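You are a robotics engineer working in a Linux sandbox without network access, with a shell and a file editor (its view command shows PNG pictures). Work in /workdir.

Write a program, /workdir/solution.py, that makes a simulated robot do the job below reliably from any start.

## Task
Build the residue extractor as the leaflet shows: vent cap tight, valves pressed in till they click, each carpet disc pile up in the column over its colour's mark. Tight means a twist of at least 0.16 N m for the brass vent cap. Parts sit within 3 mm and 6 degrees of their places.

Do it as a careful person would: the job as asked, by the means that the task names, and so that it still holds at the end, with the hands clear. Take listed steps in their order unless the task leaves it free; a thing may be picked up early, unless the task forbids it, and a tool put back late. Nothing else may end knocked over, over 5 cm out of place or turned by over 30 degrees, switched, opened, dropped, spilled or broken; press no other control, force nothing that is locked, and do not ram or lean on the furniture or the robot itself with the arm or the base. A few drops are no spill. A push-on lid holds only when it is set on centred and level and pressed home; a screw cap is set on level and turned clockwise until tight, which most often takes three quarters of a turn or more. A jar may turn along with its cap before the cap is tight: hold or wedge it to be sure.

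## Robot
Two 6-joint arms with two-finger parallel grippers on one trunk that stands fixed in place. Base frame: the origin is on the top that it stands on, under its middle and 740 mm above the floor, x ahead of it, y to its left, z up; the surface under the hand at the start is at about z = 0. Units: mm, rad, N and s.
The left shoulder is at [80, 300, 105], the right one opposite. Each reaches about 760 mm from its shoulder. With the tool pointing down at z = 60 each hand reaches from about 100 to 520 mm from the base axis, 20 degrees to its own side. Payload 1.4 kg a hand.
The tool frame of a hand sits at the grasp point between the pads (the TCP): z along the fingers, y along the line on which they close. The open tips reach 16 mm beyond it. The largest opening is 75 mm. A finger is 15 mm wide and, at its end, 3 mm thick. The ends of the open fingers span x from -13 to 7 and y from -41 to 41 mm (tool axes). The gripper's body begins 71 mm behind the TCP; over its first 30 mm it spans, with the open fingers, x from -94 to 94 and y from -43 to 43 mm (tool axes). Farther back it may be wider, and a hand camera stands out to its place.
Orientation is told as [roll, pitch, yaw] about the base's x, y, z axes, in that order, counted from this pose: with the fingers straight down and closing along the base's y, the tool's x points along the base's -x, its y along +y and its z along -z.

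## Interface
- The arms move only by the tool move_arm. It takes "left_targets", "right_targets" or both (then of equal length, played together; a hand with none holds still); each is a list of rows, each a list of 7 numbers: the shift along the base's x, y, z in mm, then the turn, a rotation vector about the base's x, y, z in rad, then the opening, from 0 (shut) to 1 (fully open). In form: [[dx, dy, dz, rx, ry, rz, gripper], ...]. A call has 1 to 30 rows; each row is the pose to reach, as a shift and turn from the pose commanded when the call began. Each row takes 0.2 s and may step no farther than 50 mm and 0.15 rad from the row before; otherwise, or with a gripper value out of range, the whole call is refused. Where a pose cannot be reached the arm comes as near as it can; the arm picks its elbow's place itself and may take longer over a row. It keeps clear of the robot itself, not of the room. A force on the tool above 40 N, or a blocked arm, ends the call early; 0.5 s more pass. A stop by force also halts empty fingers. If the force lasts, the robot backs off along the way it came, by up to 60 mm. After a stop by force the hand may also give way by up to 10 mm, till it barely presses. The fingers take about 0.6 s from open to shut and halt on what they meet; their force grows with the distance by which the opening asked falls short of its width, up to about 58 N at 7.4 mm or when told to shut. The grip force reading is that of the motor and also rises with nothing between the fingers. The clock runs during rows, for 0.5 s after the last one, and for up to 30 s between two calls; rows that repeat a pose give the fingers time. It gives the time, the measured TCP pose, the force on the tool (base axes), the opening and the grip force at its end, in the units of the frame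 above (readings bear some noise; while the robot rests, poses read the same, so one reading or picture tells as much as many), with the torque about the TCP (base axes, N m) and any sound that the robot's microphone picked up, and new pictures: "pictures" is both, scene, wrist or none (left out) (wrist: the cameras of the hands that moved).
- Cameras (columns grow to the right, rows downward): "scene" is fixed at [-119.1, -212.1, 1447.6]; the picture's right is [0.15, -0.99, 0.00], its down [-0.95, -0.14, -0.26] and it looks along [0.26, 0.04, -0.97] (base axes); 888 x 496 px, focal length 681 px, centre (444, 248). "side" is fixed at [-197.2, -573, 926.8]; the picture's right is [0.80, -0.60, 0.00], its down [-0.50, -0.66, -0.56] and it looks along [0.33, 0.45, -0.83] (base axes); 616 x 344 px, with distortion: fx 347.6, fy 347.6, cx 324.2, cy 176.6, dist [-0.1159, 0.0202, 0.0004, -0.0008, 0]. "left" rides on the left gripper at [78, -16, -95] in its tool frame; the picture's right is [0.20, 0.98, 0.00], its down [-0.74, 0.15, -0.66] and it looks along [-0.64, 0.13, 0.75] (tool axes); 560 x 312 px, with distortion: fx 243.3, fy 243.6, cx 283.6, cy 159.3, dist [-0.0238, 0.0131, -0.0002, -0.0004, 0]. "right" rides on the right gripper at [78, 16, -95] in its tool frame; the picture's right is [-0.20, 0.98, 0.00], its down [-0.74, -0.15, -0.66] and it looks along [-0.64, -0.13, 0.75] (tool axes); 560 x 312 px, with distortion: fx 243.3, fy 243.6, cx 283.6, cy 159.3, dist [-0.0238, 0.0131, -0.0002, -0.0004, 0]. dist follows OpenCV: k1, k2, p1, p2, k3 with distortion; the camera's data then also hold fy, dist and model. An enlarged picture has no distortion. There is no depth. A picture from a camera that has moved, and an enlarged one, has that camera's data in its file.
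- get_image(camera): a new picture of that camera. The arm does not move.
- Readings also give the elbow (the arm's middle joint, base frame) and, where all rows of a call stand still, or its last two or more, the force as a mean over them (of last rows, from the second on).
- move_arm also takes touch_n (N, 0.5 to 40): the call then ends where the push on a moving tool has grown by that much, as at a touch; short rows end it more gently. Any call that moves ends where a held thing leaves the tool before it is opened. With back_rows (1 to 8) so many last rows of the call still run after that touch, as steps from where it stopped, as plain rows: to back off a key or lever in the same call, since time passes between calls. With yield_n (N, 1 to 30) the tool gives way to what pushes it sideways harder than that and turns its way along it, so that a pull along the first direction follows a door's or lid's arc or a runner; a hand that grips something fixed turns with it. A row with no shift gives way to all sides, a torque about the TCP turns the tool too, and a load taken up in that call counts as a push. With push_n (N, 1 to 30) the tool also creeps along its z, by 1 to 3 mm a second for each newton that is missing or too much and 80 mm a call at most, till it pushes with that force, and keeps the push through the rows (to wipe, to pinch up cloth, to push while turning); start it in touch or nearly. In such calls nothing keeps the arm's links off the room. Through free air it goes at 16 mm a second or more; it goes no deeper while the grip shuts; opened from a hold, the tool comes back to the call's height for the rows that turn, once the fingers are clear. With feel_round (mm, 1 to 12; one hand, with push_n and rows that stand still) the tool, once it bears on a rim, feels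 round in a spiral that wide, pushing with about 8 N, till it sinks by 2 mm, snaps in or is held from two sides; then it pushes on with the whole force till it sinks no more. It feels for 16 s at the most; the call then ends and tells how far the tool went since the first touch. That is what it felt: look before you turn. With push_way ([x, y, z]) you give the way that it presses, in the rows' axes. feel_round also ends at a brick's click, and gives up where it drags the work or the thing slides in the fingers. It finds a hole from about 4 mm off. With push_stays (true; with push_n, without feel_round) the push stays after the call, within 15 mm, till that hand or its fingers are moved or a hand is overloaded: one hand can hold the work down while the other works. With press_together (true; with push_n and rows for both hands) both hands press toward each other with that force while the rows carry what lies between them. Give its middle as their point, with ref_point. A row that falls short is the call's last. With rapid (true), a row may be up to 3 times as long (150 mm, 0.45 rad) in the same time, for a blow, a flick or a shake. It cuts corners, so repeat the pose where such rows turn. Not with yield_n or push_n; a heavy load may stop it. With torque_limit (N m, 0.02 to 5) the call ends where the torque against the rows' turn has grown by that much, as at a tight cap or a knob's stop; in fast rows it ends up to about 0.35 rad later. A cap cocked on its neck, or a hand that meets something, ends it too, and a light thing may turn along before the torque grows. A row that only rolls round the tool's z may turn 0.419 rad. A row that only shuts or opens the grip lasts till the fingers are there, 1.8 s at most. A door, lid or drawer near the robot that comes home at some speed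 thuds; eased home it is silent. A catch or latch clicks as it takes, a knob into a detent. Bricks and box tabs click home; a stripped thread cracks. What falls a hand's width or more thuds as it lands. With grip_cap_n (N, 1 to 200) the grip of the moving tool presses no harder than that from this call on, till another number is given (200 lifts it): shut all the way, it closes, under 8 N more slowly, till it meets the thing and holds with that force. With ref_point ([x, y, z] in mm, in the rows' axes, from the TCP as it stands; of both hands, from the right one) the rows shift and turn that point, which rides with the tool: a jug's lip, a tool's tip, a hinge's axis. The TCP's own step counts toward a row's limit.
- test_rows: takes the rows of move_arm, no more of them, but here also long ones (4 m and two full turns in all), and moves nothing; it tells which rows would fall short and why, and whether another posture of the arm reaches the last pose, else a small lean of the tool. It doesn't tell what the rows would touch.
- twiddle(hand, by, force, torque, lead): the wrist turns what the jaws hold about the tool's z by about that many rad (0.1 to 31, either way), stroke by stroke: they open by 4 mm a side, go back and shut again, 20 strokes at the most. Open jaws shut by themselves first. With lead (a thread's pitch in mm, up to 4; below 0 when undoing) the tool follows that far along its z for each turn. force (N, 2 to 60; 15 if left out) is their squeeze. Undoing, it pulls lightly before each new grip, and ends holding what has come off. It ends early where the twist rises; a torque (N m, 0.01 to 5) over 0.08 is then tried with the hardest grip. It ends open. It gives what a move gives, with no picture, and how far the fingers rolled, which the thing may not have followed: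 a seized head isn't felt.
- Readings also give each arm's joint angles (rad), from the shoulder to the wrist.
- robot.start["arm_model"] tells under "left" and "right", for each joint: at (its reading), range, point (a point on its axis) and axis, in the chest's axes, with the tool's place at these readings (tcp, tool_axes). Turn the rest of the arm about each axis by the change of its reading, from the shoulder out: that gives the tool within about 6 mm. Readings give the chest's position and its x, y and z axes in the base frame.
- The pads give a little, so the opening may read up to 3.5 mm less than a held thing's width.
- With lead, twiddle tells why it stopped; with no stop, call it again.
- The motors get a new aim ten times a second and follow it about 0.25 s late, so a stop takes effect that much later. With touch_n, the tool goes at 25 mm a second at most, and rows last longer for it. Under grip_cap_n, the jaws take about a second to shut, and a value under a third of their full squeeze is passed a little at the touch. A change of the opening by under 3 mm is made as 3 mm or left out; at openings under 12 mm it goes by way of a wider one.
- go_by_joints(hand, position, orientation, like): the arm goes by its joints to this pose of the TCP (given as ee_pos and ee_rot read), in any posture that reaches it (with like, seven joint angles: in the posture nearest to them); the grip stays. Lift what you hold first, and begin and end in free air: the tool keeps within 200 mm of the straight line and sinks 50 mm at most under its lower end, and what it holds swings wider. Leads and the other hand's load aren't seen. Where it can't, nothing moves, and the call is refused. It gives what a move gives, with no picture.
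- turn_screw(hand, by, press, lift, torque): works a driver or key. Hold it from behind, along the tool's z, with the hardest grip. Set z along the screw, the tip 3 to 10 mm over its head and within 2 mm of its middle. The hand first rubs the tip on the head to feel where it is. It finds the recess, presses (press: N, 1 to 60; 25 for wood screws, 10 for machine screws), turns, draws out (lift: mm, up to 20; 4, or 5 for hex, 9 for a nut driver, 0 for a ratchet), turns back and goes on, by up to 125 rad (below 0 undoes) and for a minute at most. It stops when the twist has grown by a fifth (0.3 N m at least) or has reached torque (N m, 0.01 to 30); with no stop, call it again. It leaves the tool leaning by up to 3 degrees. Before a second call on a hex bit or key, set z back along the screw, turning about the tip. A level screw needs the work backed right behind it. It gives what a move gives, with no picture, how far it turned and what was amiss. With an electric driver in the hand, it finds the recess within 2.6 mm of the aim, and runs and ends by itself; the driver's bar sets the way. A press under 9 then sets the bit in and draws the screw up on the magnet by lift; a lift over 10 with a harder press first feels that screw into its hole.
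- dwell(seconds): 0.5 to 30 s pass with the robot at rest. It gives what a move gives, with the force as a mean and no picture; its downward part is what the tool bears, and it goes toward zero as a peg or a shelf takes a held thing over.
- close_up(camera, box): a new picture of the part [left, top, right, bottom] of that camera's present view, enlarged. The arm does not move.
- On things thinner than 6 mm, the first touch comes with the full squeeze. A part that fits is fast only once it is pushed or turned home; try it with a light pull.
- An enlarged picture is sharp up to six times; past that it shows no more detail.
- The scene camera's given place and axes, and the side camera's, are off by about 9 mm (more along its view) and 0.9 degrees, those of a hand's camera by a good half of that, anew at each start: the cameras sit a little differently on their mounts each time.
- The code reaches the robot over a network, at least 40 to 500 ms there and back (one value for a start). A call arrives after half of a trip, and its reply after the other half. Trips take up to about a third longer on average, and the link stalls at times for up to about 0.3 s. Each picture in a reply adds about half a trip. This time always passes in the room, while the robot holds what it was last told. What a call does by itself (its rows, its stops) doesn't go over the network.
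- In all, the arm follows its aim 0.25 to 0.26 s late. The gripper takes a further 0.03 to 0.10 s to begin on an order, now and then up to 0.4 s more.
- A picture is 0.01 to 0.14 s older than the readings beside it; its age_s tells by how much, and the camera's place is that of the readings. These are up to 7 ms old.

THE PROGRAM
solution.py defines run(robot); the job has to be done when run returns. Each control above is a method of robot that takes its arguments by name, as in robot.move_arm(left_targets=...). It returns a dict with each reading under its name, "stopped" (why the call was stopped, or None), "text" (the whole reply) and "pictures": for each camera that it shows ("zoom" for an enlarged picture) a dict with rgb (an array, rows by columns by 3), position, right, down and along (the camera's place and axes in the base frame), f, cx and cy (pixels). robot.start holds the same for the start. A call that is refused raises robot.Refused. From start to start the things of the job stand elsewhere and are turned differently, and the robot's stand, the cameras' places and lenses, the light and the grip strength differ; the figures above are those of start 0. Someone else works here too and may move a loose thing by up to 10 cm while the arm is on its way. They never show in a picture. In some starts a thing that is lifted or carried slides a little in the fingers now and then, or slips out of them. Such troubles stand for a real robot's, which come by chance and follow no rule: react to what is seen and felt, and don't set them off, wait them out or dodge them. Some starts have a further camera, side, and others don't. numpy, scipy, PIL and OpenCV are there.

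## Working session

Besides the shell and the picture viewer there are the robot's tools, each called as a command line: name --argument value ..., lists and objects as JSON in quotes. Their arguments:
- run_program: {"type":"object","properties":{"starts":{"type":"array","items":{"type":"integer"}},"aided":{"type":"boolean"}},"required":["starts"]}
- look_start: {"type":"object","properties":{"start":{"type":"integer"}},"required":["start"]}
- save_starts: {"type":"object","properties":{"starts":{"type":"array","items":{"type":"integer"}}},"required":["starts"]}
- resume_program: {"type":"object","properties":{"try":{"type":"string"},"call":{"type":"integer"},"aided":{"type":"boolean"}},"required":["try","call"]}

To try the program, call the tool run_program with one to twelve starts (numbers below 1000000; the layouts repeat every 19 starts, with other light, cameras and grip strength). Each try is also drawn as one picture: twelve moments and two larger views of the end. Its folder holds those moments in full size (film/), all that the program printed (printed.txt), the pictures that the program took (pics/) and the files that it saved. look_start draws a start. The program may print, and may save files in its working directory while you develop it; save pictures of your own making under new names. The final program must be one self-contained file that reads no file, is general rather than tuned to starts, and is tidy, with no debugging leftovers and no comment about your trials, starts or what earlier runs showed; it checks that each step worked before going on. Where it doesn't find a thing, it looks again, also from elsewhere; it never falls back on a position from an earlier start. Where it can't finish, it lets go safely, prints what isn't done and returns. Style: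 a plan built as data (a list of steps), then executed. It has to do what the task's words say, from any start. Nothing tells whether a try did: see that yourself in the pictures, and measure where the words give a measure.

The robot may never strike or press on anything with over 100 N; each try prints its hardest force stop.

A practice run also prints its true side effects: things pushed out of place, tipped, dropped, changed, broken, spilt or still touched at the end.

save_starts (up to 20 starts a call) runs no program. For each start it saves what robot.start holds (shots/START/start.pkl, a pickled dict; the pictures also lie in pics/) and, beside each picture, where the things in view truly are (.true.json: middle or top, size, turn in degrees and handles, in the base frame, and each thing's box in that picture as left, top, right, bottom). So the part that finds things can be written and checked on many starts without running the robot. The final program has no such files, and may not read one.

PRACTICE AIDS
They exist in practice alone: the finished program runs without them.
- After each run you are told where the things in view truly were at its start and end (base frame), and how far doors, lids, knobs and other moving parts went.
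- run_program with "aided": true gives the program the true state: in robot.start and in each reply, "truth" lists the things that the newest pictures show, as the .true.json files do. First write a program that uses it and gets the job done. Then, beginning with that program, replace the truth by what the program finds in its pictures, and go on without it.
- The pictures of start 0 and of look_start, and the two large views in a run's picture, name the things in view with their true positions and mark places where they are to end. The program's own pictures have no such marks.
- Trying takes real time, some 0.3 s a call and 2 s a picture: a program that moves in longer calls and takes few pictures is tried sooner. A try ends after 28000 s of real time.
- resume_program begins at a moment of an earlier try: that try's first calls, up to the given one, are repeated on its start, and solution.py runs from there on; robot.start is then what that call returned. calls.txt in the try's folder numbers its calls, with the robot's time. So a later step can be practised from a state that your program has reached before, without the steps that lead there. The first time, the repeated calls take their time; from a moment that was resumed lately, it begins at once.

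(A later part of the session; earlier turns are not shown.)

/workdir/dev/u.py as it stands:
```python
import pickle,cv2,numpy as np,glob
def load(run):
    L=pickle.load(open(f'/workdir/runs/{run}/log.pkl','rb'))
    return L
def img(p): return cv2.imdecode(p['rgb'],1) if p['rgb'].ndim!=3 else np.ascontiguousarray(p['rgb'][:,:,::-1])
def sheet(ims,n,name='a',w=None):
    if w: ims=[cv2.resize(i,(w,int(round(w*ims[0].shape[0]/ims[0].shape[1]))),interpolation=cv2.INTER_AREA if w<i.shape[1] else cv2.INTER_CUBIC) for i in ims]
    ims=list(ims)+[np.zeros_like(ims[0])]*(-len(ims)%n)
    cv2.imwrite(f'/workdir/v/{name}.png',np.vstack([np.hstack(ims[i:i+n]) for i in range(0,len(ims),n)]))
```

```bash
cd /workdir/src; cat p10_scout.py p3_parts.py
```

```text
# ----------------------------------------------------------- finding the things

STOCK = {"base": 1, "leaflet": 1, "rack": 1, "lid": 1, "plate": 1, "strip": 1,
         "cap": 1, "valve": 4, "column": 4, "disc": 4, "vial": 4}
SURE_MERIT = 0.48


def around(point):
    """Points over a place, which a camera has to see to look at it."""
    return point + np.array([(0, 0, 25), (14, 0, 10), (-14, 0, 10), (0, 14, 10), (0, -14, 10)])


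@dataclass
class Sighting:
    """A resting pose with its sigmas, and the fit that began there (seen: in the camera's frame)."""
    merit: float
    kind: str
    start: np.ndarray
    sigmas: list
    camera: Node
    seen: np.ndarray
    fit: Fit

    @property
    def pose(self):
        return self.camera.pose @ self.seen


class Scout:
    """Searches the table, first with the fixed cameras and then with those of the hands."""

    def __init__(self, cell):
        self.cell, self.leads, self.lost, self.looks = cell, [], [], np.zeros(len(SPOTS))
        self.unsettled = True

    def missing(self, small=None):
        return [kind for kind, count in STOCK.items()
                if len(self.cell.all_of(kind)) < count and small in (None, kind in RESTING_TILTS)]

    def is_taken(self, shape, pose):
        """Whether a shape at this pose would stand inside something else."""
        balls = carry_balls(pose, shape.balls)
        balls[:, :3] = (balls[:, :3] + carry(pose, shape.middle)) / 2
        return Solids.join([STAND] + [thing.solids for thing in self.cell.things]).clearance(balls) < -1.5

    def footing(self, kind, pose, eye):
        """A resting pose, raised onto any flat thing that lies under it, and its sigmas."""
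        shape = SHAPES[kind]
        if kind not in RESTING_TILTS:
            return pose, [5, 5, 0.15, 0.002, 0.002, 0.05]
        centre = carry(pose, shape.middle)
        flats = Solids.join([thing.solids for thing in self.cell.all_of("plate", "strip", "foot")])
        probe = np.array([[*centre[:2], 1.0, 0]])
        if flats.clearance(probe + [0, 0, 3, 0]) < 0:
            pose = shifted(pose, (eye - centre) * SLAB / (eye - centre)[2])
        if flats.clearance(probe) < (14 if abs(pose[2, 2]) > 0.9 else shape.radius):
            return pose, [4, 4, 3.5, 0.22, 0.22, 0.15]
        return pose, [4, 4, 0.25, 0.015, 0.015, 0.1]

    def sightings(self, view, kinds, spots):
        """What shows of these kinds of things near the spots."""
        blockers, found = self.cell.blockers(view, slack=10.0), []
        pixels, depths = view.project(spots + UP * 15)
        spots = spots[view.inside(pixels, -10) & (depths > 50) & (depths < view.focal / 0.3)]
        clear = spots[~blockers.hide(spots + UP * 24, view.eye)]
        for kind in kinds if len(clear) else ():
            shape, tried = SHAPES[kind], []
            near = busy_spots(view, clear, kind) if kind in RESTING_TILTS else spots
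            for pose in likely_poses(view, kind, near) if len(near) else ():
                pose, sigmas = self.footing(kind, pose, view.eye)
                if (len(tried) >= 12 or any(np.abs(carry(pose - past, np.eye(3) * 20)).max() < 4 for past in tried)
                        or self.is_taken(shape, pose) or not has_its_colours(view, shape, pose, blockers)):
                    continue
                tried.append(pose)
                prior = np.diag(np.square(np.add(sigmas, [0, 0, 0.04 * shape.radius, 0.01, 0.01, 0])))
                fit = fit_shape(view, shape, pose, prior, blockers, 1 if kind in RESTING_TILTS else 3)
                whole = Trace(view, shape, fit.pose, NOTHING, cropped=False)
                merit = fit.merit * min(1.0, 0.3 + fit.count / max(len(whole), 40))
                if merit > 0.33 and has_its_colours(view, shape, fit.pose, blockers):
                    seen = inverse(view.camera.pose) @ fit.pose
                    found.append(Sighting(merit, kind, pose, sigmas, view.camera, seen, fit))
        return found

    def adopt(self, sightings, least=SURE_MERIT):
        """Takes the best sightings for what is missing, and keeps the weaker ones as leads."""
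        cell, adopted = self.cell, []
        for sighting in sorted(sightings, key=lambda s: (s.kind in ("strip", "vial"), -s.merit)):
            kind, shape = sighting.kind, SHAPES[sighting.kind]
            if self.is_taken(shape, sighting.pose) or self.is_taken(shape, sighting.start):
                continue
            if sighting.merit < least or kind not in self.missing():
                self.leads.append((sighting.merit, kind, carry(sighting.pose, shape.middle)))
                continue
            sigmas = [30, 30, *sighting.sigmas[2:]]
            thing = next((thing for thing in self.lost if thing.kind == kind), None)
            if thing:
                self.lost.remove(thing)
                thing.put(sighting.start, sigmas)
            else:
                thing = Thing(cell.filter, kind, sighting.start, sigmas)
            fit = replace(sighting.fit, twist=twist_between(thing.pose, sighting.pose, thing.centre))
            cell.filter.absorb(thing, sighting.camera, shape, fit)
            thing.sights = [sighting.camera.pose[:3, 3] - thing.centre]
            cell.things.append(thing)
            adopted.append(thing)
        return adopted

    def forget(self, thing):
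        """Gives up where a thing was thought to be; the search for it begins there."""
        self.cell.things.remove(thing)
        self.lost.append(thing)
        thing.misses, thing.pile, self.unsettled = 0, None, True
        self.looks[norm(SPOTS[:, :2] - thing.centre[:2], axis=1) < 130] = 0

    def doubt(self, point, reach):
        """Marks the loose things around a mishap for another look."""
        self.unsettled = True
        for thing in self.cell.all_of(*HOLDS):
            if not thing.parent and norm(thing.points[:, :2] - point[:2], axis=1).min() < reach:
                thing.sights = thing.sights[-1:]

    def overview(self, view):
        """Looks for the large things in a view, and for how far the bare table goes."""
        cell = self.cell
        cell.take_bearings(view)
        self.adopt(self.sightings(view, self.missing(small=False), SPOTS), 0.42)
        if np.trace(cell.filter.relation(cell.things[0], view.camera, view.eye)[1][3:, 3:]) < 0.025 ** 2:
            cell.room.widen(bare_table(view, cell.blockers(view, slack=15.0)))

    def sweep(self, name, wanted=True):
        """Searches the wanted spots that a camera has in sight, tile by tile."""
        cell, view = self.cell, self.cell.picture(name)
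        self.overview(view)
        kinds, found = self.missing(small=True), []
        pixels, depths = view.project(SPOTS + UP * 20)
        todo = np.flatnonzero(wanted & view.inside(pixels, 8) & (depths > 60) & (depths < view.focal / 0.3))
        todo = todo[~cell.blockers(view, slack=20.0).hide(SPOTS[todo] + UP * 24, view.eye)]
        while kinds and len(todo):
            first = todo[np.argmin(pixels[todo] @ [0.3, 1])]
            scale = view.focal / depths[first]
            tile = view.size / np.clip(1.5 / scale, 1, 5)
            margin = min(36 * scale, tile[1] / 4)
            band = todo[np.abs(pixels[todo, 1] - pixels[first, 1] - tile[1] / 2 + margin) <= tile[1] / 2 - margin + 1]
            corner = np.array([max(pixels[band, 0].min(), pixels[first, 0] - tile[0] + 2 * margin), pixels[first, 1]])
            corner = np.clip(corner - margin, 0, view.size - tile)
            inner = (np.clip(np.abs(pixels[todo] - corner - tile / 2) - tile / 2 + margin - 1, 0, None) == 0)
            inner |= np.abs(pixels[todo] - view.size / 2) > view.size / 2 - margin
            done = (inner & (np.abs(pixels[todo] - corner - tile / 2) < tile / 2)).all(1) | (todo == first)
            found += self.sightings(cell.picture(name, np.r_[corner, corner + tile]), kinds, SPOTS[todo[done]])
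            self.looks[todo[done]] += 1
            todo = todo[~done]
        self.adopt(found)

    def confirm(self, name, thing, least=0.42):
        """Checks a thing in an enlarged picture; if it isn't there, searches the place afresh."""
        cell = self.cell
        view = cell.zoom(name, thing.points, 14)
        seen = cell.observe(view, thing, least if thing.kind in HOLDS else 0.0)
        if seen and (not thing.small or has_its_colours(view, thing.shape, thing.pose, cell.blockers(view, [thing]))):
            self.note_pile(view, thing)
            return
        thing.misses += 1
        if thing.kind in HOLDS or thing.misses > 1:
            self.forget(thing)
            if thing.small:
                self.examine(name, thing.centre)
            else:
                self.overview(cell.picture(name))

    def examine(self, name, point, reach=35.0):
        """Takes a close look at one place for any small part that is missing."""
        view = self.cell.zoom(name, np.array([point * [1, 1, 0], point * [1, 1, 0] + UP * 50]), reach)
        spots = SPOTS[norm(SPOTS[:, :2] - point[:2], axis=1) < reach]
        for thing in self.adopt(self.sightings(view, self.missing(small=True), spots), 0.42):
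            self.note_pile(view, thing)
        self.leads = [lead for lead in self.leads if norm(lead[2][:2] - point[:2]) > 25]

    def note_pile(self, view, thing):
        if thing.kind == "disc":
            top, flank, _ = patch_colours(view, thing.shape, thing.pose, self.cell.blockers(view, [thing]))
            thing.pile = next((pile for pile in (top, thing.pile, flank) if pile is not None), None)

    def inspect(self, hand):
        """Checks whatever is still in doubt and lies in good sight of a hand's camera."""
        cell, view = self.cell, self.cell.picture(hand.name)
        cell.find_fingers(hand, view)
        if not cell.take_bearings(view):
            return
        for thing in sorted(cell.things, key=lambda thing: norm(thing.centre - view.eye)):
            sight = view.eye - thing.centre
            news = all(angle_between(sight, past) > 0.3 or norm(past) > 560 for past in thing.sights)
            if (news and not thing.confirmed and thing.kind != "foot" and norm(sight) < min(520, 1.8 * sight[2])
                    and cell.share_in_sight(view, thing) > 0.85):
                self.confirm(hand.name, thing)

    def recheck(self, hand, thing):
        """Looks whether a part that a hand hovers over, and its neighbours, are still in place."""
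        cell, view, place = self.cell, self.cell.picture(hand.name), thing.centre
        seen = cell.take_bearings(view)
        self.confirm(hand.name, thing, SURE_MERIT)
        for other in cell.all_of(*HOLDS):
            if (other not in (thing, *seen) and not other.parent and norm(other.centre - place) < 170
                    and cell.share_in_sight(view, other) > 0.9 and not cell.observe(view, other)):
                self.confirm(hand.name, other)
        if thing not in cell.things:
            self.sweep(hand.name, norm(SPOTS - place, axis=1) < 130)

    def read_marks(self):
        """The names of the colours that are marked on the base, station by station."""
        cell, sights = self.cell, []
        for _ in range(4):
            base = cell.all_of("base")[0]
            marks = carry(base.pose, [(x, -53, DECK) for x in STATIONS])
            hand = self.visit(marks.mean(0), sights)
            view = cell.zoom(hand.name if hand else "scene", marks, 30)
            cell.observe(view, base)
            colours = patch_colours(view, base.shape, base.pose, cell.blockers(view, [base]))[:4]
            names = name_piles(colours)
            if sum(colour is not None and tint_of(colour) == name for colour, name in zip(colours, names)) >= 3:
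                return names
            sights.append(view.eye - marks.mean(0))
        raise Trouble("the colour marks could not be read")

    def visit(self, point, sights=()):
        """Brings the nearer hand that can see a point from a new side to it, and returns that hand."""
        def preference(joints, ways):
            return from_above(joints, ways) + sum(3.0 * (ways @ unit(sight) > 0.92) for sight in sights)

        for hand in sorted(self.cell.hands, key=lambda hand: norm(arm_root(hand.side) - point)):
            self.cell.park(self.cell.other(hand))
            if self.cell.face(hand, around(point), preference):
                self.inspect(hand)
                return hand
        return None

    def survey(self):
        """Finds all the things, and calibrates the arms and cameras by looking at them."""
        cell = self.cell
        for name in cell.fixed:
            self.overview(cell.lenses[name])
        for swivels in ((0.9, 1.3), (-0.3, -0.25)):
            if self.missing():
                for hand, swivel in zip(cell.hands, swivels):
                    cell.park(hand, swivel)
                self.sweep("scene", self.looks == 0)
        for hand, swivel in itertools.product(cell.hands, (0, -0.7, 0.3)):
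            if {"base", "leaflet"} & set(self.missing()):
                cell.park(cell.other(hand))
                cell.travel(hand, np.array([hand.side * swivel, -0.55, 1.75, 1.45, 0, 0]), ceiling=PARTS_HEIGHT)
                self.overview(cell.picture(hand.name))
        if "base" in self.missing():
            raise Trouble("the extractor's base was not found")
        middle = cell.all_of("base")[0].centre
        for hand in cell.hands:
            cell.park(cell.other(hand))
            for roll in (0.0, -0.9, 0.9):
                if cell.face(hand, around(middle),
                             lambda joints, ways: from_above(joints, ways) + np.abs(joints[:, 5] - roll)):
                    self.inspect(hand)
            cell.find_fingers(hand, cell.zoom(hand.name, carry(hand.pose, [[0, 45, 15], [0, -45, 15], [0, 0, -20]])))
        self.complete()

    def complete(self, visits=20):
        """Goes on looking till every part is found and confirmed."""
        cell, visited = self.cell, []
        for _ in range(visits):
            wanted = set(self.missing()) & {"base", *HOLDS}
            places = [(thing.centre, thing.sights) for thing in cell.all_of(*HOLDS) if not thing.confirmed]
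            places += [(point, ()) for _, kind, point in sorted(self.leads, key=lambda lead: -lead[0])
                       if kind in wanted][:1]
            places = [place for place in places if sum(norm(place[0] - past) < 30 for past in visited) < 2]
            if not places and not wanted:
                break
            point, sights = places[0] if places else (self.least_searched(), ())
            visited.append(point)
            hand = self.visit(point, sights)
            for _, kind, lead in self.leads if hand else ():
                if kind in self.missing(small=True) and norm(lead - point) < 60:
                    self.examine(hand.name, lead)
                    break
            if hand and set(self.missing()) & {"base", *HOLDS}:
                self.sweep(hand.name, norm(SPOTS - point, axis=1) < 260)
            self.leads = [lead for lead in self.leads if norm(lead[2] - point) > 30]
            self.looks[norm(SPOTS - point, axis=1) < 100] += 1
        self.unsettled = False

    def least_searched(self):
        """The place among the known things around which the least has been searched."""
        known = np.array([thing.centre for thing in self.cell.all_of("base", *HOLDS) + self.lost])
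        apart = norm(SPOTS[:, None, :2] - known[:, :2], axis=2).min(1)
        free = Solids.join([STAND] + [thing.solids for thing in self.cell.all_of("base", "leaflet")])
        worth = 0.15 ** self.looks * np.exp(-(apart / 170) ** 2) * (free.heights(SPOTS + UP * 5).max(0).min(0) > 5)
        near = norm(SPOTS[::3, None] - SPOTS, axis=2) < 70
        return SPOTS[::3][np.argmax(worth[::3] * (near @ worth))] + UP * 15
# ------------------------------------------------------------------- parts
# A part's frame lies in the middle of its underside, z up as it is installed.

STATIONS = (-60, -20, 20, 60)
SLAB, DECK = 7.9, 16.2
TANK_RIM = 88.0
STUB = (140.0, 0.0, 92.7)
RACK_FLOOR, RACK_RIM = 3.7, 25.7
LID_LIP, LID_PLATE, LID_RIDGE, PORT_TOP = 7.9, 13.9, 28.2, 41.0
VALVE_SPIGOT, VALVE_TOP = 11.0, 34.0
CUP_FLOOR, CUP_RIM = 58.1, 67.0

TINTS = {"blue": (0.58, 0.66, 1), "yellow": (1, 0.81, 0.38), "red": (1, 0.48, 0.46), "green": (0.75, 1, 0.71),
         "teal": (0.4, 0.98, 1), "tan": (1, 0.86, 0.65), "orange": (1, 0.46, 0.2), "grey": (1, 1, 1)}
PILES = ("blue", "yellow", "red", "green")
NEUTRAL = ("white", "grey", "dark")


def base_shape():
    shape = Shape().block((-104, 165), (-67.5, 43.3), (0, DECK))
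    shape.block((96.2, 158), (-19.4, 19.4), (DECK, 50.5)).box((105, 150), (-38, -19), (DECK, 57.3))
    shape.frame_of_box((-96, 96), (-37, 37), (DECK, TANK_RIM))
    shape.rectangle((-90, 90), (-31, 31), TANK_RIM)
    for sign in (-1, 1):
        shape.box((-96, 96), (31 * sign, 37 * sign), (DECK, TANK_RIM), opaque=False)
        shape.box((90 * sign, 96 * sign), (-37, 37), (DECK, TANK_RIM), opaque=False)
    for x in STATIONS:
        shape.rectangle((x - 13.1, x + 13.1), (-62.1, -43.9), DECK)
        shape.flat_patch(tuple(TINTS) + NEUTRAL, (x - 9, x + 9), (-59, -48), DECK)
    shape.flat_patch(("dark", "grey"), (85, 160), (-64, -46), DECK)
    return shape.turned((6.6, 50.5), (6.6, 81.3), (3.8, 81.3), (3.8, STUB[2]), at=STUB[:2])


def rack_shape():
    shape = Shape().block((-88.9, 88.9), (-29.8, 29.8), (0, RACK_FLOOR))
    shape.block((-2.8, 2.8), (-13.4, 13.4), (RACK_FLOOR, 62))
    for x in STATIONS:
        shape.turned((14.7, RACK_FLOOR), (14.7, RACK_RIM), at=(x, 0))
        shape.rings((14.7, RACK_FLOOR), (14.3, RACK_RIM), (11.4, RACK_RIM), at=(x, 0))
    return shape.flat_patch(("orange", "red"), (-82, 82), (-24, 24), RACK_FLOOR)


def lid_shape():
    shape = Shape().block((-95.9, 95.9), (-36.9, 36.9), (LID_LIP, LID_PLATE))
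    shape.block((-83.4, 83.4), (-13.8, 13.8), (LID_PLATE, LID_RIDGE))
    shape.box((-89, 89), (-30, 30), (0, LID_LIP)).rectangle((-89, 89), (-30, 30), 0)
    for x in STATIONS:
        shape.turned((7.8, LID_RIDGE), (7.8, PORT_TOP), at=(x, 0))
        shape.rings((7.8, LID_RIDGE), (7.7, PORT_TOP - 0.3), (5.3, PORT_TOP), at=(x, 0))
    return shape.flat_patch(("white",), (-90, 90), (-31, 31), LID_PLATE)


def valve_shape():
    shape = Shape().turned((3.9, 1.5), (3.9, VALVE_SPIGOT), (9.4, VALVE_SPIGOT), (9.5, VALVE_TOP))
    shape.round_patch(("teal",), (9.5, 15), (9.5, 22), (9.5, 29))
    shape.round_patch(("teal",), (7, VALVE_TOP), facing=1).round_patch(("teal",), (7, VALVE_SPIGOT), facing=-1)
    return shape.rings((2.6, 0), (9.4, VALVE_SPIGOT), (9.6, 19), (9.5, VALVE_TOP), (4.9, VALVE_TOP))


def column_shape():
    shape = Shape().turned((3.4, 1), (3.4, 13), (9.5, 19), (9.5, 47.4), (14.4, 54.6), (14.4, CUP_RIM))
    shape.round_patch(("tan",), (9.5, 26), (9.5, 33)).round_patch(NEUTRAL, (14.4, 59), (14.4, 63))
    shape.round_patch(("white", "grey"), (12.8, CUP_RIM), facing=1)
    return shape.rings((3, 0), (9.5, 21.3), (9.5, 37.5), (14.4, CUP_FLOOR), (14.4, CUP_RIM), (11.2, CUP_RIM))


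def vial_shape():
    shape = Shape().turned((11, 0), (11, 36.4), opaque=False).turned((11, 36.4), (11, 47.5))
    shape.turned((11, 47.5), (11, 56), opaque=False)
    shape.round_patch(NEUTRAL, (11, 12), (11, 24), (11, 42)).round_patch(NEUTRAL, (4, 56), (8, 56), facing=1)
    return shape.rings((11, 0), (11, 36.4), (11, 47.5), (11, 56))


def disc_shape():
    shape = Shape(0.65).turned((10.5, 0), (10.5, 3), (9.7, 3), (9.7, 12)).box((-6, 6), (-6, 6), (12, 13), opaque=False)
    shape.round_patch(PILES, (3, 12), (6.5, 12), facing=1)
    shape.round_patch(PILES + ("tan", "dark"), (9.7, 6), (9.7, 9.5))
    shape.round_patch(("tan",), (3, 0), (7, 0), facing=-1)
    return shape.rings((9.7, 3)).rim(10.5, 0, -1).rim(10.5, 3, 1).rim(9.4, 12, 1)


def cap_shape():
    shape = Shape().turned((13.7, 0), (13.6, 16.6))
    brass = ("yellow", "tan", "orange")
    shape.round_patch(brass, (6, 16.6), (11, 16.6), facing=1).round_patch(brass, (13.7, 4), (13.7, 10))
    shape.round_patch(brass, (9, 0), (12, 0), facing=-1)
    return shape.rings((13.7, 0), (13.7, 12.9), (13.5, 16.6), (10.5, 0), (5, 0))


def plate_shape():
    shape = Shape().block((-102.6, 102.6), (-50.2, 50.2), (0, SLAB))
    for at in itertools.product((-81, -27, 27, 81), (-28.2, 28.2)):
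        shape.turned((8.8, SLAB), (8.8, 20.9), at=at).rings((8.8, 20.9), (4.4, 20.9), at=at)
    return shape.flat_patch(("dark",), (-95, 95), (-12, 12), SLAB)


def strip_shape():
    shape = Shape().block((-102.6, 102.6), (-22.4, 22.4), (0, SLAB))
    for x in (-81, -27, 27, 81):
        shape.turned((7.9, SLAB), (7.9, 16.5), at=(x, 0)).rings((7.9, 16.5), at=(x, 0))
    return shape.flat_patch(("dark", "grey"), (-96, 96), (-17, 17), SLAB)


def leaflet_shape():
    """A board that leans back from its lower edge, with all that may be behind it."""
    board, shape = turn(1, -np.pi / 3), Shape()
    for corners in ([(300, 214), (0, 214), (0, -214), (300, -214)], [(96, 203), (96, -203)], [(7, 0), (272, 0)],
                    [(184, 203), (184, -203)], [(11, -17), (11, -184), (80, -184), (80, -17), (11, -17)]):
        shape.line(*carry(board, [(v, u, 0) for v, u in corners]))
    shape.flat_patch(("white", "grey", "tan"), (15, 85), (150, 195), 0, board)
    shape.flat_patch(("dark",), (14, 34), (-178, -150), 0, board)
    return shape.bulk([(x, y, z) for x, z in ((1, 0), (153, 264), (165, 264), (165, 0)) for y in (-215, 215)])


def foot_shape():
    shape = Shape().box((-35, 35), (-100, 100), (0, 2)).line((35, -92, 1), (35, 92, 1))
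    for sign in (-1, 1):
        shape.line((-28, 100 * sign, 1), (27, 100 * sign, 1))
    for at in itertools.product((-20, 20), (-90, -50, 50, 90)):
        shape.rings((2.8, 2), at=at)
    return shape


SHAPES = {"base": base_shape(), "rack": rack_shape(), "lid": lid_shape(), "valve": valve_shape(),
          "column": column_shape(), "vial": vial_shape(), "disc": disc_shape(), "cap": cap_shape(),
          "plate": plate_shape(), "strip": strip_shape(), "leaflet": leaflet_shape(),
          "foot": foot_shape()}
```

```bash
cd /workdir/src; cat p4_vision.py
```

```text
# ------------------------------------------------------- fitting to pictures

def camera_pose(picture):
    left, _, right = np.linalg.svd(np.c_[picture["right"], picture["down"], picture["along"]])
    return frame(picture["position"], left @ right)


class View:
    """An undistorted picture, and the node of the camera that took it."""

    def __init__(self, picture, camera):
        self.camera, self.focal = camera, float(picture["f"])
        self.centre = np.array([picture["cx"], picture["cy"]]) - 0.5
        image = np.ascontiguousarray(picture["rgb"][:, :, :3])
        self.size = np.array(image.shape[1::-1])
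        if "dist" in picture:
            ideal = np.array([[self.focal, 0, self.centre[0]], [0, self.focal, self.centre[1]], [0, 0, 1]])
            real = ideal.copy()
            real[1, 1] = picture["fy"]
            maps = cv2.initUndistortRectifyMap(real, np.array(picture["dist"]), None, ideal,
                                               image.shape[1::-1], cv2.CV_32FC1)
            image = cv2.remap(image, *maps, cv2.INTER_CUBIC, borderMode=cv2.BORDER_REPLICATE)
        self.image = image
        self.smooth = cv2.GaussianBlur(image.astype(np.float32), (0, 0), 0.8)
        self.levels = {}

    @property
    def eye(self):
        return self.camera.pose[:3, 3]

    @cached_property
    def flattened(self):
        """The view with its light and shade all but evened out, so that colours make the edges."""
        flat = copy(self)
        flat.smooth, flat.levels = self.smooth * (120 / (self.smooth.mean(2, keepdims=True) + 12)) ** 0.8, {}
        return flat

    def project(self, points):
        """Pixels and depths of points."""
        local = carry(inverse(self.camera.pose), points)
        return local[..., :2] / np.maximum(local[..., 2:], 5) * self.focal + self.centre, local[..., 2]

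    def rays(self, pixels):
        flat = (np.asarray(pixels, float) - self.centre) / self.focal
        return np.concatenate([flat, np.ones_like(flat[..., :1])], -1) @ self.camera.pose[:3, :3].T

    def inside(self, pixels, border=3):
        return ((pixels > border) & (pixels < self.size - 1 - border)).all(-1)

    def scale(self, point):
        """Pixels per mm at a point."""
        return self.focal / max(60.0, float(self.project(point)[1]))

    def level(self, shrink):
        """The picture shrunk by a whole factor: colours, edge directions, noise."""
        if shrink not in self.levels:
            small = self.smooth
            if shrink > 1:
                width, height = self.size // shrink
                small = cv2.resize(small[:height * shrink, :width * shrink], (width, height),
                                   interpolation=cv2.INTER_AREA)
                small = cv2.GaussianBlur(small, (0, 0), 0.6)
            gx, gy = (cv2.Sobel(small, -1, *order, scale=1 / 8) for order in ((1, 0), (0, 1)))
            xx, yy, xy = (cv2.transform(g, np.full((1, 3), 1 / 3)) for g in (gx * gx, gy * gy, gx * gy))
            noise = 0.6 + 1.6 * math.sqrt(np.percentile((xx + yy)[::4, ::4], 40))
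            ways = np.dstack([xx - yy, 2 * xy]) / (xx + yy + noise ** 2)[..., None]
            self.levels[shrink] = small, cv2.GaussianBlur(ways, (0, 0), 0.8), noise
        return self.levels[shrink]

    def edge_peaks(self, pixels, normals, reach, shrink):
        """Offsets and weights of the edges met along each normal."""
        image, ways, noise = self.level(shrink)
        half = math.ceil(reach / shrink) + 2
        steps = np.arange(-half, half + 1)
        places = ((pixels + 0.5) / shrink - 0.5)[:, None] + normals[:, None] * steps[:, None]
        along = normals[:, None, ::-1] * [-1.3, 1.3]
        profile = sum(sample(image, places + side * along) for side in (-1, 0, 1)) / 3
        slope = np.sqrt(((profile[:, 2:] - profile[:, :-2]) ** 2).mean(2)) / 2
        before, peak, after = slope[:, :-2], slope[:, 1:-1], slope[:, 2:]
        way = sample(ways, places[:, 2:-2])
        agreement = (way * doubled(normals)[:, None]).sum(2) / (norm(way, axis=2) + 1e-6)
        weights = ((peak >= before) & (peak > after)) * peak ** 2 / (peak ** 2 + noise ** 2)
        weights *= np.clip(2 * agreement - 1, 0, 1) * (0.8 + 0.12 * np.log1p(peak))
        fraction = np.clip(0.5 * (before - after) / (before - 2 * peak + after - 1e-6), -0.5, 0.5)
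        return (steps[2:-2] + fraction) * shrink, weights


def sample(image, pixels):
    return cv2.remap(image, pixels.astype(np.float32), None, cv2.INTER_LINEAR,
                     borderMode=cv2.BORDER_REPLICATE)


def doubled(normals):
    """Directions with their angle doubled, so that opposite ones are equal."""
    x, y = normals[..., 0], normals[..., 1]
    return np.stack([x * x - y * y, 2 * x * y], -1).astype(np.float32)


def shift_scores(ways, pixels, normals, reach):
    """How well the edges agree with the picture at each shift up to the reach."""
    side, corners = 2 * reach + 1, np.round(pixels).astype(int) - reach
    scores = np.zeros((side, side), np.float32)
    if len(pixels):
        low = corners.min(0)
        size = (corners.max(0) - low + side).tolist()
        window = cv2.warpAffine(ways, np.c_[np.eye(2), -low], size, flags=cv2.INTER_NEAREST)
        first, second = cv2.split(window)
        for (x, y), (a, b) in zip((corners - low).tolist(), (doubled(normals) / len(pixels)).tolist()):
            scores += a * first[y:y + side, x:x + side] + b * second[y:y + side, x:x + side]
    return scores


def peaks(scores, count, apart):
    """The highest local maxima of a map as (value, column, row)."""
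    top = cv2.dilate(scores, np.ones((2 * apart + 1,) * 2, np.uint8))
    rows, columns = np.nonzero((scores >= top) & (scores > 0))
    order = np.argsort(-scores[rows, columns])[:count]
    return [(float(scores[rows[i], columns[i]]), columns[i], rows[i]) for i in order]


class Trace:
    """The edges of a shape that a view can see, as points with image normals."""

    def __init__(self, view, shape, pose, blockers, spacing=4.0, most=360, cropped=True):
        self.view, self.pivot = view, carry(pose, shape.middle)
        step = spacing / view.scale(self.pivot)
        points, ways = shape.edges(carry(inverse(pose), view.eye), step)
        points, ways = carry(pose, points), ways @ pose[:3, :3].T
        pixels, depths = view.project(points)
        run = view.project(points + 0.1 * ways)[0] - pixels
        length = norm(run, axis=1)
        framed = view.inside(pixels) if cropped else True
        seen = np.flatnonzero(framed & (depths > 20) & (length * depths > 0.03 * view.focal))
        seen = seen[::1 + len(seen) // (2 * most)]
        seen = seen[~shape.solids.moved(pose).grown(-0.3).hide(points[seen], view.eye)]
        bare = len(seen)
        seen = seen[~blockers.hide(points[seen], view.eye)]
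        self.open_share = len(seen) / max(bare, 1)
        self.points, self.pixels = points[seen], pixels[seen]
        self.normals = run[seen, ::-1] * [1, -1] / length[seen, None]

    def __len__(self):
        return len(self.points)

    def offset(self, move):
        """How far, in mm and on average, a move of the shape shifts its edges in the picture."""
        shifts = self.view.project(carry(move, self.points))[0] - self.pixels
        return np.abs((shifts * self.normals).sum(1)).mean() / self.view.scale(self.pivot)

    def motion(self):
        """Pixel motion of each point with a twist about the pivot (n x 2 x 6)."""
        camera = self.view.camera.pose
        local = carry(inverse(camera), self.points)
        slant = local[:, :2, None] / local[:, 2:, None]
        shift = (camera[:3, :2].T - slant * camera[:3, 2]) * self.view.focal / local[:, 2:, None]
        return np.concatenate([shift, np.cross((self.points - self.pivot)[:, None], shift)], 2)


@dataclass
class Fit:
    """A fitted pose, the information behind it, the mm to a pixel (grain), the spread of its edges,
    and the share of them that were found: of all (support), and in the least found direction (weakest)."""
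    pose: np.ndarray
    support: float = 0.0
    count: int = 0
    twist: np.ndarray = None
    information: np.ndarray = None
    pull: np.ndarray = None
    surprise: float = 0.0
    weakest: float = 0.0
    grain: float = 1.0
    spread: float = 1.0

    @property
    def merit(self):
        return (2 * self.support + self.weakest) / 3 - 0.004 * self.surprise


def rough_twists(trace, prior, count, coarse):
    """Likely starts for a fit, and their blur: a search within the prior."""
    motion = trace.motion()
    centroid = motion.mean(0)
    spread = centroid @ prior @ centroid.T + np.eye(2) * 1e-3
    extent = float(norm(trace.pixels.std(0)))
    reach = 3.2 * math.sqrt(np.linalg.eigvalsh(spread)[1])
    shrink = max(coarse, min(4, round(min(extent / 22, reach / 6))))
    gain = prior @ centroid.T @ np.linalg.inv(spread)
    values, vectors = np.linalg.eigh(prior - gain @ centroid @ prior)
    rest = vectors * np.sqrt(np.maximum(values, 0))
    _, sizes, modes = np.linalg.svd(np.einsum("ni,nij->nj", trace.normals, motion) @ rest, False)
    grids = []
    for size, most in zip(sizes / math.sqrt(len(trace)), (4, 1)):
        steps = min(most, int(2.2 * size / (1.8 * shrink) + 0.4))
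        grids.append(np.arange(-steps, steps + 1) * 2.2 / (steps + 0.5))
    reach = int(np.clip(reach / shrink + 1, 2, 70))
    shifts = np.moveaxis(np.mgrid[-reach:reach + 1, -reach:reach + 1][::-1], 0, -1) * shrink
    cost = np.einsum("...i,ij,...j", shifts, np.linalg.inv(spread + np.eye(2) * shrink ** 2), shifts)
    some, found = slice(None, None, 1 + len(trace) // 110), []
    for mix in itertools.product(*grids):
        twist = rest @ (modes[:2].T @ mix)
        pixels = (trace.pixels[some] + motion[some] @ twist + 0.5) / shrink - 0.5
        scores = shift_scores(trace.view.level(shrink)[1], pixels, trace.normals[some], reach)
        scores *= np.exp(-0.012 * (cost + np.dot(mix, mix))).astype(np.float32)
        found += [(value, shifts[y, x], twist + gain @ shifts[y, x]) for value, x, y in peaks(scores, count, 2)]
    chosen = []
    for value, shift, twist in sorted(found, key=lambda item: -item[0]):
        if all(norm(shift - other) > 2.5 * shrink and value > 0.7 * best for best, other, _ in chosen):
            chosen.append((value, shift, twist))
    return [twist for _, _, twist in chosen[:count]] or [np.zeros(6)], 2.4 * shrink


def refine(view, shape, start, prior, blockers, twist, blur, coarse):
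    """Draws the model's edges onto those of the picture, coarse to fine."""
    pivot, stiffness = carry(start, shape.middle), np.linalg.inv(prior)
    finest = max(0.9 * coarse, 0.22 * view.scale(pivot))
    blur = max(blur, 1.5 * finest)
    for width in [*np.geomspace(blur, finest, 1 + math.ceil(math.log(blur / finest) / 0.45)), finest]:
        trace = Trace(view, shape, nudged(start, twist, pivot), blockers)
        if len(trace) < 12:
            return Fit(start)
        slopes = np.einsum("ni,nij->nj", trace.normals, trace.motion())
        offsets, weights = view.edge_peaks(trace.pixels, trace.normals, 2.5 * width, max(coarse, int(width / 2.2)))
        change = np.zeros(6)
        for _ in range(3):
            at = slopes @ change
            match = weights * np.exp(-0.5 * ((offsets - at[:, None]) / width) ** 2)
            target = (match ** 3 * offsets).sum(1) / ((match ** 3).sum(1) + 1e-12)
            trust = np.minimum(match.max(1), 1)
            weighted = slopes.T * trust / (1.5 * width) ** 2
            information, pull = weighted @ slopes, weighted @ (target - at)
            step = np.linalg.solve(information + stiffness, pull - stiffness @ (twist + change))
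            change, pull = change + step, pull - information @ step
        twist = twist + change
    shares = eigh(trace.normals.T * trust @ trace.normals, trace.normals.T @ trace.normals + np.eye(2))[0]
    grain = 1 / view.scale(pivot)
    return Fit(nudged(start, twist, pivot), float(trust.mean()), len(trace), twist, information, pull,
               float(twist @ stiffness @ twist), float(shares[0]), grain, norm(trace.pixels.std(0)) * grain)


def fit_shape(view, shape, start, prior, blockers, tries=3):
    """The best fit of a shape near a starting pose with the given covariance."""
    view = view.flattened if shape.roughness else view
    trace = Trace(view, shape, start, blockers)
    if len(trace) < 12:
        return Fit(start)
    prior = prior + np.diag([1e-3] * 3 + [1e-7] * 3)
    coarse = max(1, round(shape.roughness * view.scale(trace.pivot)))
    twists, blur = rough_twists(trace, prior, tries, coarse)
    return max((refine(view, shape, start, prior, blockers, twist, blur, coarse) for twist in twists),
               key=lambda fit: fit.merit)


# ------------------------------------------------------------ Kalman filter

class Filter:
    """The joint covariance of the errors of all nodes."""

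    def __init__(self):
        self.covariance, self.nodes = np.zeros((0, 0)), []

    def enrol(self, node, count):
        size = len(self.covariance)
        self.covariance = np.pad(self.covariance, (0, count))
        self.nodes.append(node)
        return slice(size, size + count)

    def fade(self, slot, sigmas, keep=0.0):
        """Keeps a share of what is known of some errors and renews the rest."""
        keep = np.broadcast_to(keep, len(sigmas))
        self.covariance[slot] *= keep[:, None]
        self.covariance[:, slot] *= keep
        self.covariance[slot, slot] += np.diag(np.square(sigmas) * (1 - keep ** 2))

    def loosen(self, slot, sigmas):
        self.covariance[slot, slot] += np.diag(np.square(sigmas))

    def relation(self, node, camera, pivot):
        """How a node moves against a camera with the errors, and that covariance."""
        slopes = node.twists(pivot) - camera.twists(pivot)
        return slopes, slopes @ self.covariance @ slopes.T

    def absorb(self, node, camera, shape, fit, slack=1.0):
        """Takes in a fit that began at the node's present pose; with slack it counts for less."""
        start, eye = node.pose, camera.pose
        pivot = carry(start, shape.middle)
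        slopes, prior = self.relation(node, camera, pivot)
        sight = pivot - eye[:3, 3]
        blur = math.hypot(0.11, 0.6 * fit.grain) * slack
        floor = np.diag([blur ** 2] * 3 + [(1.2 * blur / fit.spread) ** 2] * 3)
        floor[:3, :3] += np.outer(sight, sight) * ((0.5 * blur / fit.spread) ** 2 + 0.005 ** 2)
        soften = np.linalg.inv(np.eye(6) + fit.information @ floor)
        information = soften @ fit.information
        gain = self.covariance @ slopes.T @ np.linalg.inv(np.eye(6) + information @ prior)
        errors = gain @ soften @ (fit.information @ fit.twist + fit.pull)
        self.correct(errors)
        reached = twist_between(start, eye @ inverse(camera.pose) @ node.pose, pivot)
        self.correct(gain @ information @ (slopes @ errors - reached))
        self.covariance -= gain @ information @ slopes @ self.covariance
        self.covariance = (self.covariance + self.covariance.T) / 2

    def correct(self, errors):
        for node in self.nodes:
            node.correct(errors[node.slot])


class Node:
    """An uncertain pose, given relative to a parent node or to the base frame."""

    def __init__(self, estimator, pose, sigmas, parent=None, middle=(0, 0, 0)):
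        self.estimator, self.middle = estimator, middle
        self.slot = estimator.enrol(self, 6)
        self.put(pose, sigmas, parent)

    def put(self, pose, sigmas, parent=None):
        """Starts afresh from a pose; the sigmas are along the parent's axes."""
        self.parent, self.sigmas = parent, sigmas
        self.local = inverse(parent.pose) @ pose if parent else pose
        self.estimator.fade(self.slot, sigmas)

    @property
    def pose(self):
        return self.parent.pose @ self.local if self.parent else self.local

    @property
    def centre(self):
        return carry(self.pose, self.middle)

    def twists(self, point):
        if self.parent:
            slopes, axes = self.parent.twists(point), self.parent.pose[:3, :3]
        else:
            slopes, axes = np.zeros((6, len(self.estimator.covariance))), np.eye(3)
        slopes[:, self.slot] = np.block([[axes, cross_matrix(self.centre - point) @ axes],
                                         [np.zeros((3, 3)), axes]])
        return slopes

    def correct(self, twist):
        self.local = nudged(self.local, twist, carry(self.local, self.middle))


class Wrist:
    """The tool of an arm: its joint readings plus a model of their errors.

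    The error of a joint is a sum of five terms: an offset, two that vary with
    the angle, the backlash, and a remainder that is forgotten as the arm moves.
    """

    USUAL = np.array([0.0, 0.4, 1.5, 1.0, 0.0, 0.0])
    SIGMAS = np.radians(np.outer([1.4, 1.3, 0.7, 0.05, 0.16], np.ones(6))).ravel()
    BACKLASH = math.radians(0.12)

    def __init__(self, estimator, side, joints):
        self.estimator, self.side, self.joints = estimator, side, joints
        self.play, self.weights = np.zeros(6), np.outer([0, 0, 0, -0.6 * self.BACKLASH, 0], np.ones(6))
        self.slot = estimator.enrol(self, 30)
        estimator.fade(self.slot, self.SIGMAS)
        self.correct(np.zeros(30))

    def terms(self, joints):
        away = joints - self.USUAL
        return np.array([np.ones(6), np.sin(away), 1 - np.cos(away), self.play, np.ones(6)])

    def error_at(self, joints):
        return (self.weights * self.terms(joints)).sum(0)

    def reading_for(self, angles):
        return angles - self.error_at(angles - self.error_at(angles))

    def read(self, joints):
        moved = joints - self.joints
        moved[np.abs(moved) < 0.0004] = 0
        keep = np.ones((5, 6))
        keep[4] = np.exp(-np.sqrt(np.abs(moved) / 0.15 + np.abs(moved).sum() / 3))
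        self.estimator.fade(self.slot, self.SIGMAS, keep.ravel())
        self.joints, self.play = joints, np.clip(self.play + moved / self.BACKLASH / 2, -1, 1)
        self.correct((self.weights * (keep - 1)).ravel())

    def loosen(self):
        self.estimator.loosen(self.slot, self.SIGMAS * np.repeat([0, 0, 0, 0, 1.5], 6))

    def twists(self, point):
        slopes = np.zeros((6, len(self.estimator.covariance)))
        twists = joint_twists(self.side, self.angles, point)
        slopes[:, self.slot] = np.tile(twists, 5) * self.terms(self.joints).ravel()
        return slopes

    def correct(self, errors):
        self.weights = self.weights + errors.reshape(5, 6)
        self.angles = self.joints + self.error_at(self.joints)
        self.pose = tool_pose(self.side, self.angles)
```

```bash
cd /workdir/dev; cat d1.py d2.py ed.py build.py sh.py
```

```text
import pickle,cv2,numpy as np,glob,time,json,os,traceback,functools
import S
from S import *
from u import sheet
cv2.setNumThreads(1)
np.set_printoptions(suppress=True,linewidth=200,precision=2)
TAP=None
def fmt(x):
    if isinstance(x,(float,np.floating)): return f'{x:.2f}'
    if isinstance(x,S.Thing): return f'{x.kind}@{x.centre.round().astype(int).tolist()}'.replace(' ','')
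    if isinstance(x,S.Hand): return x.name
    if isinstance(x,np.ndarray): return str(x.round(2)) if x.size<=7 else (f'T{x[:3,3].round(1)}z{x[:3,2].round(2)}' if x.shape==(4,4) else f'<{x.shape}>')
    if isinstance(x,(list,tuple)): return '['+' '.join(map(fmt,x[:8]))+']'
    if isinstance(x,(str,int,bool,type(None),np.bool_,np.integer)): return str(x)
    return '<'+type(x).__name__+'>'
def say(*a):
    s=' '.join(map(fmt,a))
    if TAP: print(f'[{TAP.n} {TAP.t:.0f}s]',s,file=TAP.out)
    else: print(s)
S.say=say
def draw(v,items,scale=1,im=None):
    if im is None: im=cv2.resize(np.ascontiguousarray(v.image[:,:,::-1]),None,fx=scale,fy=scale,interpolation=cv2.INTER_CUBIC)
    for it in items:
        sh,T=it[:2]; col=it[2] if len(it)>2 else (0,0,255); bl=it[3] if len(it)>3 else NOTHING
        for p in Trace(v,sh,T,bl,4/scale**.5,2000).pixels: cv2.circle(im,tuple(np.round(((p+.5)*scale-.5)*16).astype(int)),7,col,-1,cv2.LINE_AA,4)
    return im
def label(im,s,y=16,col=(0,255,255)):
    cv2.putText(im,s,(4,y),0,.5,(0,0,0),3); cv2.putText(im,s,(4,y),0,.5,col,1); return im
def truthpose(t):
    n=t['name'].split()[-1]; c=np.array(t['centre']); R=turn(2,np.radians(t['yaw']))
    if n=='valve' or t['tilt']: R=R@turn(1,np.radians(t['tilt']))
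    return n,frame(c)@R@frame([0,0,-t['size'][2]/2])
def truth_of(layout): return json.load(open(f'/workdir/shots/{layout%19}/pics/000_scene.true.json'))['things']
class Tap:
    def __init__(s,robot):
        global TAP; TAP=s; s.r=robot; s.start=robot.start; s.Refused=robot.Refused; s.n=0; s.k=0; s.t=0; s.log=[]; s.truth=robot.start.get('truth')
        for d in ('dbg','snap'): os.makedirs(d,exist_ok=True)
        s.out=open('out.txt','w',buffering=1); s.t0=time.time()
    def __getattr__(s,m):
        def f(**k):
            r=getattr(s.r,m)(**k); s.n+=1; s.t=r.get('time_s',s.t); s.last=r; s.log.append((m,k,{a:b for a,b in r.items() if a!='pictures'}))
            if r.get('truth'): s.truth=r['truth']
            ex=[l for l in r['text'].split('\n') if not l.startswith(('left','right','time_s','chest','head pan'))] if m not in('close_up','get_image','test_rows') else []
            if r['stopped'] or ex: say('  !',m,r['stopped'],ex)
            return r
        return f
    def dump(s): say('cpu',time.process_time(),'wall',time.time()-s.t0); pickle.dump(s.log,open('log.pkl','wb'))
S.View.__getstate__=lambda s:{k:v for k,v in s.__dict__.items() if k not in('image','smooth','levels','dbg','flattened')}
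S.Cell.__getstate__=lambda s:{k:v for k,v in s.__dict__.items() if k!='robot'}
_pic=S.Cell.picture
def picture(self,name,box=None):
    v=_pic(self,name,box)
    if TAP:
        if not hasattr(TAP,'keep'): cv2.imwrite(f'dbg/{TAP.n:04d}.jpg',v.image[:,:,::-1])
        TAP.k+=1; pickle.dump((self,name,TAP.k),open(f'snap/{TAP.n:04d}.pkl','wb')); v.n=TAP.n; v.name=name
    return v
S.Cell.picture=picture
def rundir(run): return glob.glob(f'/workdir/runs/{run}*')[0]
def snap(run,n):
    d=rundir(run); c,name,k=pickle.load(open(f'{d}/snap/{n:04d}.pkl','rb')); f=sorted((f for f in glob.glob(f'{d}/pics/*.png') if '/000_' not in f),key=lambda f:int(f.split('/')[-1].split('_')[0]))[k-1]
    p=json.load(open(f[:-3]+'json')); p['rgb']=cv2.imread(f)[:,:,::-1]; v=View(p,c.lenses[name].camera); v.name=name; return c,v
def overlay(view,shape,pose,blockers,text,good):
    if not TAP or not hasattr(view,'n'): return
    if not hasattr(view,'dbg'): view.dbg=None; view.lab=0
    view.dbg=draw(view,[(shape,pose,(0,0,255) if good else (255,0,0),blockers)],728/view.size[0],view.dbg); view.lab+=1
    label(view.dbg,f'{view.n} {text}',16*view.lab); cv2.imwrite(f'dbg/{view.n:04d}.jpg',view.dbg)
_fit=S.Cell.fit; _obs=S.Cell.observe; FITS=[]; STAT=[]
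def fit(self,view,thing,*a,**k):
    f=_fit(self,view,thing,*a,**k); FITS.append(f); return f
def observe(self,view,thing,*a,**k):
    FITS.clear(); bl=self.blockers(view,[thing]); cam=view.camera.pose; r=_obs(self,view,thing,*a,**k); n=FITS[0]; w=FITS[-1]; f=w if r and r==w.merit and r!=n.merit else n
    STAT.append((thing.kind,r,f is not n,n.surprise,view.focal,getattr(view,'name','')))
    if f.count:
        overlay(view,thing.shape,view.camera.pose@inverse(cam)@f.pose,bl,f'{thing.kind} {f.merit:.2f} s{f.surprise:.0f}',r>0)
        say('      fit' if r else '      NOFIT',getattr(view,'name',''),thing.kind,f'm {n.merit:.2f}/{w.merit:.2f}{" WIDE" if f is not n else ""} n {f.count} sur {f.surprise:.0f} {1/f.grain:.1f}px',(f.twist*[1,1,1,57.3,57.3,57.3]).round(1))
    return r
S.Cell.fit=fit; S.Cell.observe=observe
def traced(cls,*names,indent='  ',result=False):
    for name in names:
        def wrap(fn,name=name):
            @functools.wraps(fn)
            def g(self,*a,**k):
                if not result: say(indent+name,*a,*k.values())
                r=fn(self,*a,**k)
                if result: say(indent+name,*a,'->',r)
                return r
            return g
        setattr(cls,name,wrap(getattr(cls,name)))
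_s=S.Scout.sightings
def sightings(self,view,kinds,spots):
    f=_s(self,view,kinds,spots)
    for x in sorted(f,key=lambda x:-x.merit)[:8]: overlay(view,SHAPES[x.kind],x.pose,NOTHING,f'{x.kind}? {x.merit:.2f}',x.merit>.48)
    if f: say('    sightings',*[f'{x.kind}{x.merit:.2f}@{carry(x.pose,SHAPES[x.kind].middle)[:2].round().astype(int).tolist()}'.replace(' ','') for x in sorted(f,key=lambda x:-x.merit)[:6]])
    return f
S.Scout.sightings=sightings
traced(S.Scout,'sweep','confirm','examine','inspect','visit'); traced(S.Cell,'face',result=True)
def compare(c,layout):
    for tt in truth_of(layout):
        k,p=truthpose(tt); t=min(c.all_of(k),key=lambda t:norm(t.centre-tt['centre']),default=None)
        if t is None: say('  MISSING',tt['name'],tt['centre']); continue
        e=t.centre-tt['centre']; a=np.degrees(angle_between(t.pose[:3,2],p[:3,2]))
        say('  BAD' if norm(e)>6 or a>8 else '  ok ',tt['name'],tt['centre'],tt['tilt'],'err',e.round(1),a,'conf',t.confirmed,tint_of(t.pile) if t.pile is not None else '')
def start_number(): return int(os.getcwd().split('start')[-1].split('_')[0])

_ab=S.Filter.absorb
def absorb(self,node,camera,shape,fit,slack=1.):
    if slack>1: say('      group',len(shape.members),f'm {fit.merit:.2f} n {fit.count} sur {fit.surprise:.0f}',(fit.twist*[1,1,1,57.3,57.3,57.3]).round(1))
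    return _ab(self,node,camera,shape,fit,slack)
S.Filter.absorb=absorb
traced(S.Scout,'forget')
S.Fitter.press_home=None
from d1 import *
import d1
traced(S.Scout,'recheck','complete','doubt'); traced(S.Scout,'read_marks',result=True)
traced(S.Porter,'set_down','set_aside','back_off','write_off','recover')
traced(S.Fitter,'insert','line_up','clearing_trip'); traced(S.Fitter,'enter','verify','stroke','watchers',result=True)
def wrap(cls,name):
    def deco(g):
        fn=getattr(cls,name); setattr(cls,name,functools.wraps(fn)(lambda *a,**k:g(fn,*a,**k)))
    return deco
def deg(v): return np.degrees(v).round(1)
@wrap(S.Porter,'pick')
def _(fn,self,t):
    say('  PICK',t.hand,t.thing,'final' if t.final else 'to '+fmt(t.put.part),'lean',round(math.degrees(t.grip.lean)),'h',t.grip.height,'cost',t.take.cost,t.put.cost); return fn(self,t)
@wrap(S.Porter,'pinch')
def _(fn,self,h,t,g,sq):
    try: return fn(self,h,t,g,sq)
    finally: say('    pinch',h.opening,'of',g.width,'F',d1.TAP.last.get(h.name+'_finger_force'))
@wrap(S.Hand,'steer')
def _(fn,self,miss,scales,*a):
    e=miss()[1]; n=d1.TAP.n; r=fn(self,miss,scales,*a); f=miss()[1]; say('    steer',e[:3].round(1),deg(e[3:]),'->',f[:3].round(1),'in',d1.TAP.n-n); return r
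@wrap(S.Fitter,'look_at')
def _(fn,self,names,seat,t,*a):
    r=fn(self,names,seat,t,*a); a_,l,d=self.placing(seat,t); say('    placing',t.kind,'aside',a_,'lean',math.degrees(l),'depth',d,'seen',[x.kind for x in r]); return r
@wrap(S.Fitter,'bear_down')
def _(fn,self,h,t):
    p=h.pose; r=fn(self,h,t); say('    pushed',(h.pose-p)[:3,3],self.cell.sounds); return r
@wrap(S.Job,'advance')
def _(fn,self):
    T=d1.TAP; os.makedirs('cp',exist_ok=True)
    if self.plan:
        pickle.dump(self,open(f'cp/{T.n:04d}.pkl','wb'))
        if 'cmp' not in T.__dict__: T.cmp=1; say('missing',self.scout.missing()); compare(self.cell,start_number())
        say('=====',next((s.title for s in self.open_steps()),'END'),'cpu',time.process_time())
        if STOP(self): return False
    try:
        if not self.plan:
            if not self.tidy: self.fitter.porter.recover(); self.tidy=True
            self.scout.survey(); self.plan=make_plan(self.scout.read_marks()); return True
        return fn(self)
    except Trouble as e: say('  TROUBLE',str(e)); raise
STOP=lambda job:False
def go(robot,resume=None,finish=True):
    tap=Tap(robot)
    try:
        if resume: job=pickle.load(open(resume,'rb')); job.cell.robot=tap; tap.cmp=1
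        else: job=Job(tap)
        try: job.work()
        finally:
            if finish: job.finish()
    except Exception: say(traceback.format_exc()); print(traceback.format_exc()[-300:])
    finally: tap.dump()
def trimmed(skip=(),tmax=1e9,tries=5):
    global STOP
    def stop(job):
        job.plan=[s for s in job.plan if s.seat.kind not in skip]
        for s in job.open_steps()[:1]:
            if job.tries.get(s,0)>=tries:
                say('  SKIPPING',s.title); print('SKIP',s.title); job.plan=[p for p in job.plan if not p.seat.rests_on(s.seat)]
        return d1.TAP.t>tmax
    STOP=stop
def sub(f,a,b,n=1):
    f='/workdir/src/'+f if not f.startswith('/') else f
    s=open(f).read(); assert s.count(a)>=1,(f,a); open(f,'w').write(s.replace(a,b,n))
def cut(f,a,b,new):
    f='/workdir/src/'+f; s=open(f).read(); i=s.index(a); j=s.index(b,i) if b else len(s); open(f,'w').write(s[:i]+new+s[j:])
import glob,sys
def source(): return '\n\n'.join(open(f).read() for f in sorted(glob.glob('/workdir/src/p*.py'),key=lambda f:int(f.split('/p')[-1].split('_')[0])))
if __name__=='__main__':
    open('/workdir/dev/S.py','w').write(source())
    if len(sys.argv)>1: open('/workdir/solution.py','w').write(source())
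import sys,cv2,glob
from u import sheet
n=int(sys.argv[1]); ims=[]
for a in sys.argv[2:]:
    if '_' in a: run=glob.glob(f'/workdir/runs/{a}*')[0]; continue
    f=glob.glob(f'{run}/dbg/{int(a):04d}.jpg') or glob.glob(f'{run}/pics/{int(a):03d}_*.png'); ims.append(cv2.resize(cv2.imread(f[0]),(728,406)))
sheet(ims,n,'a',w=min(728,1800//n))
```

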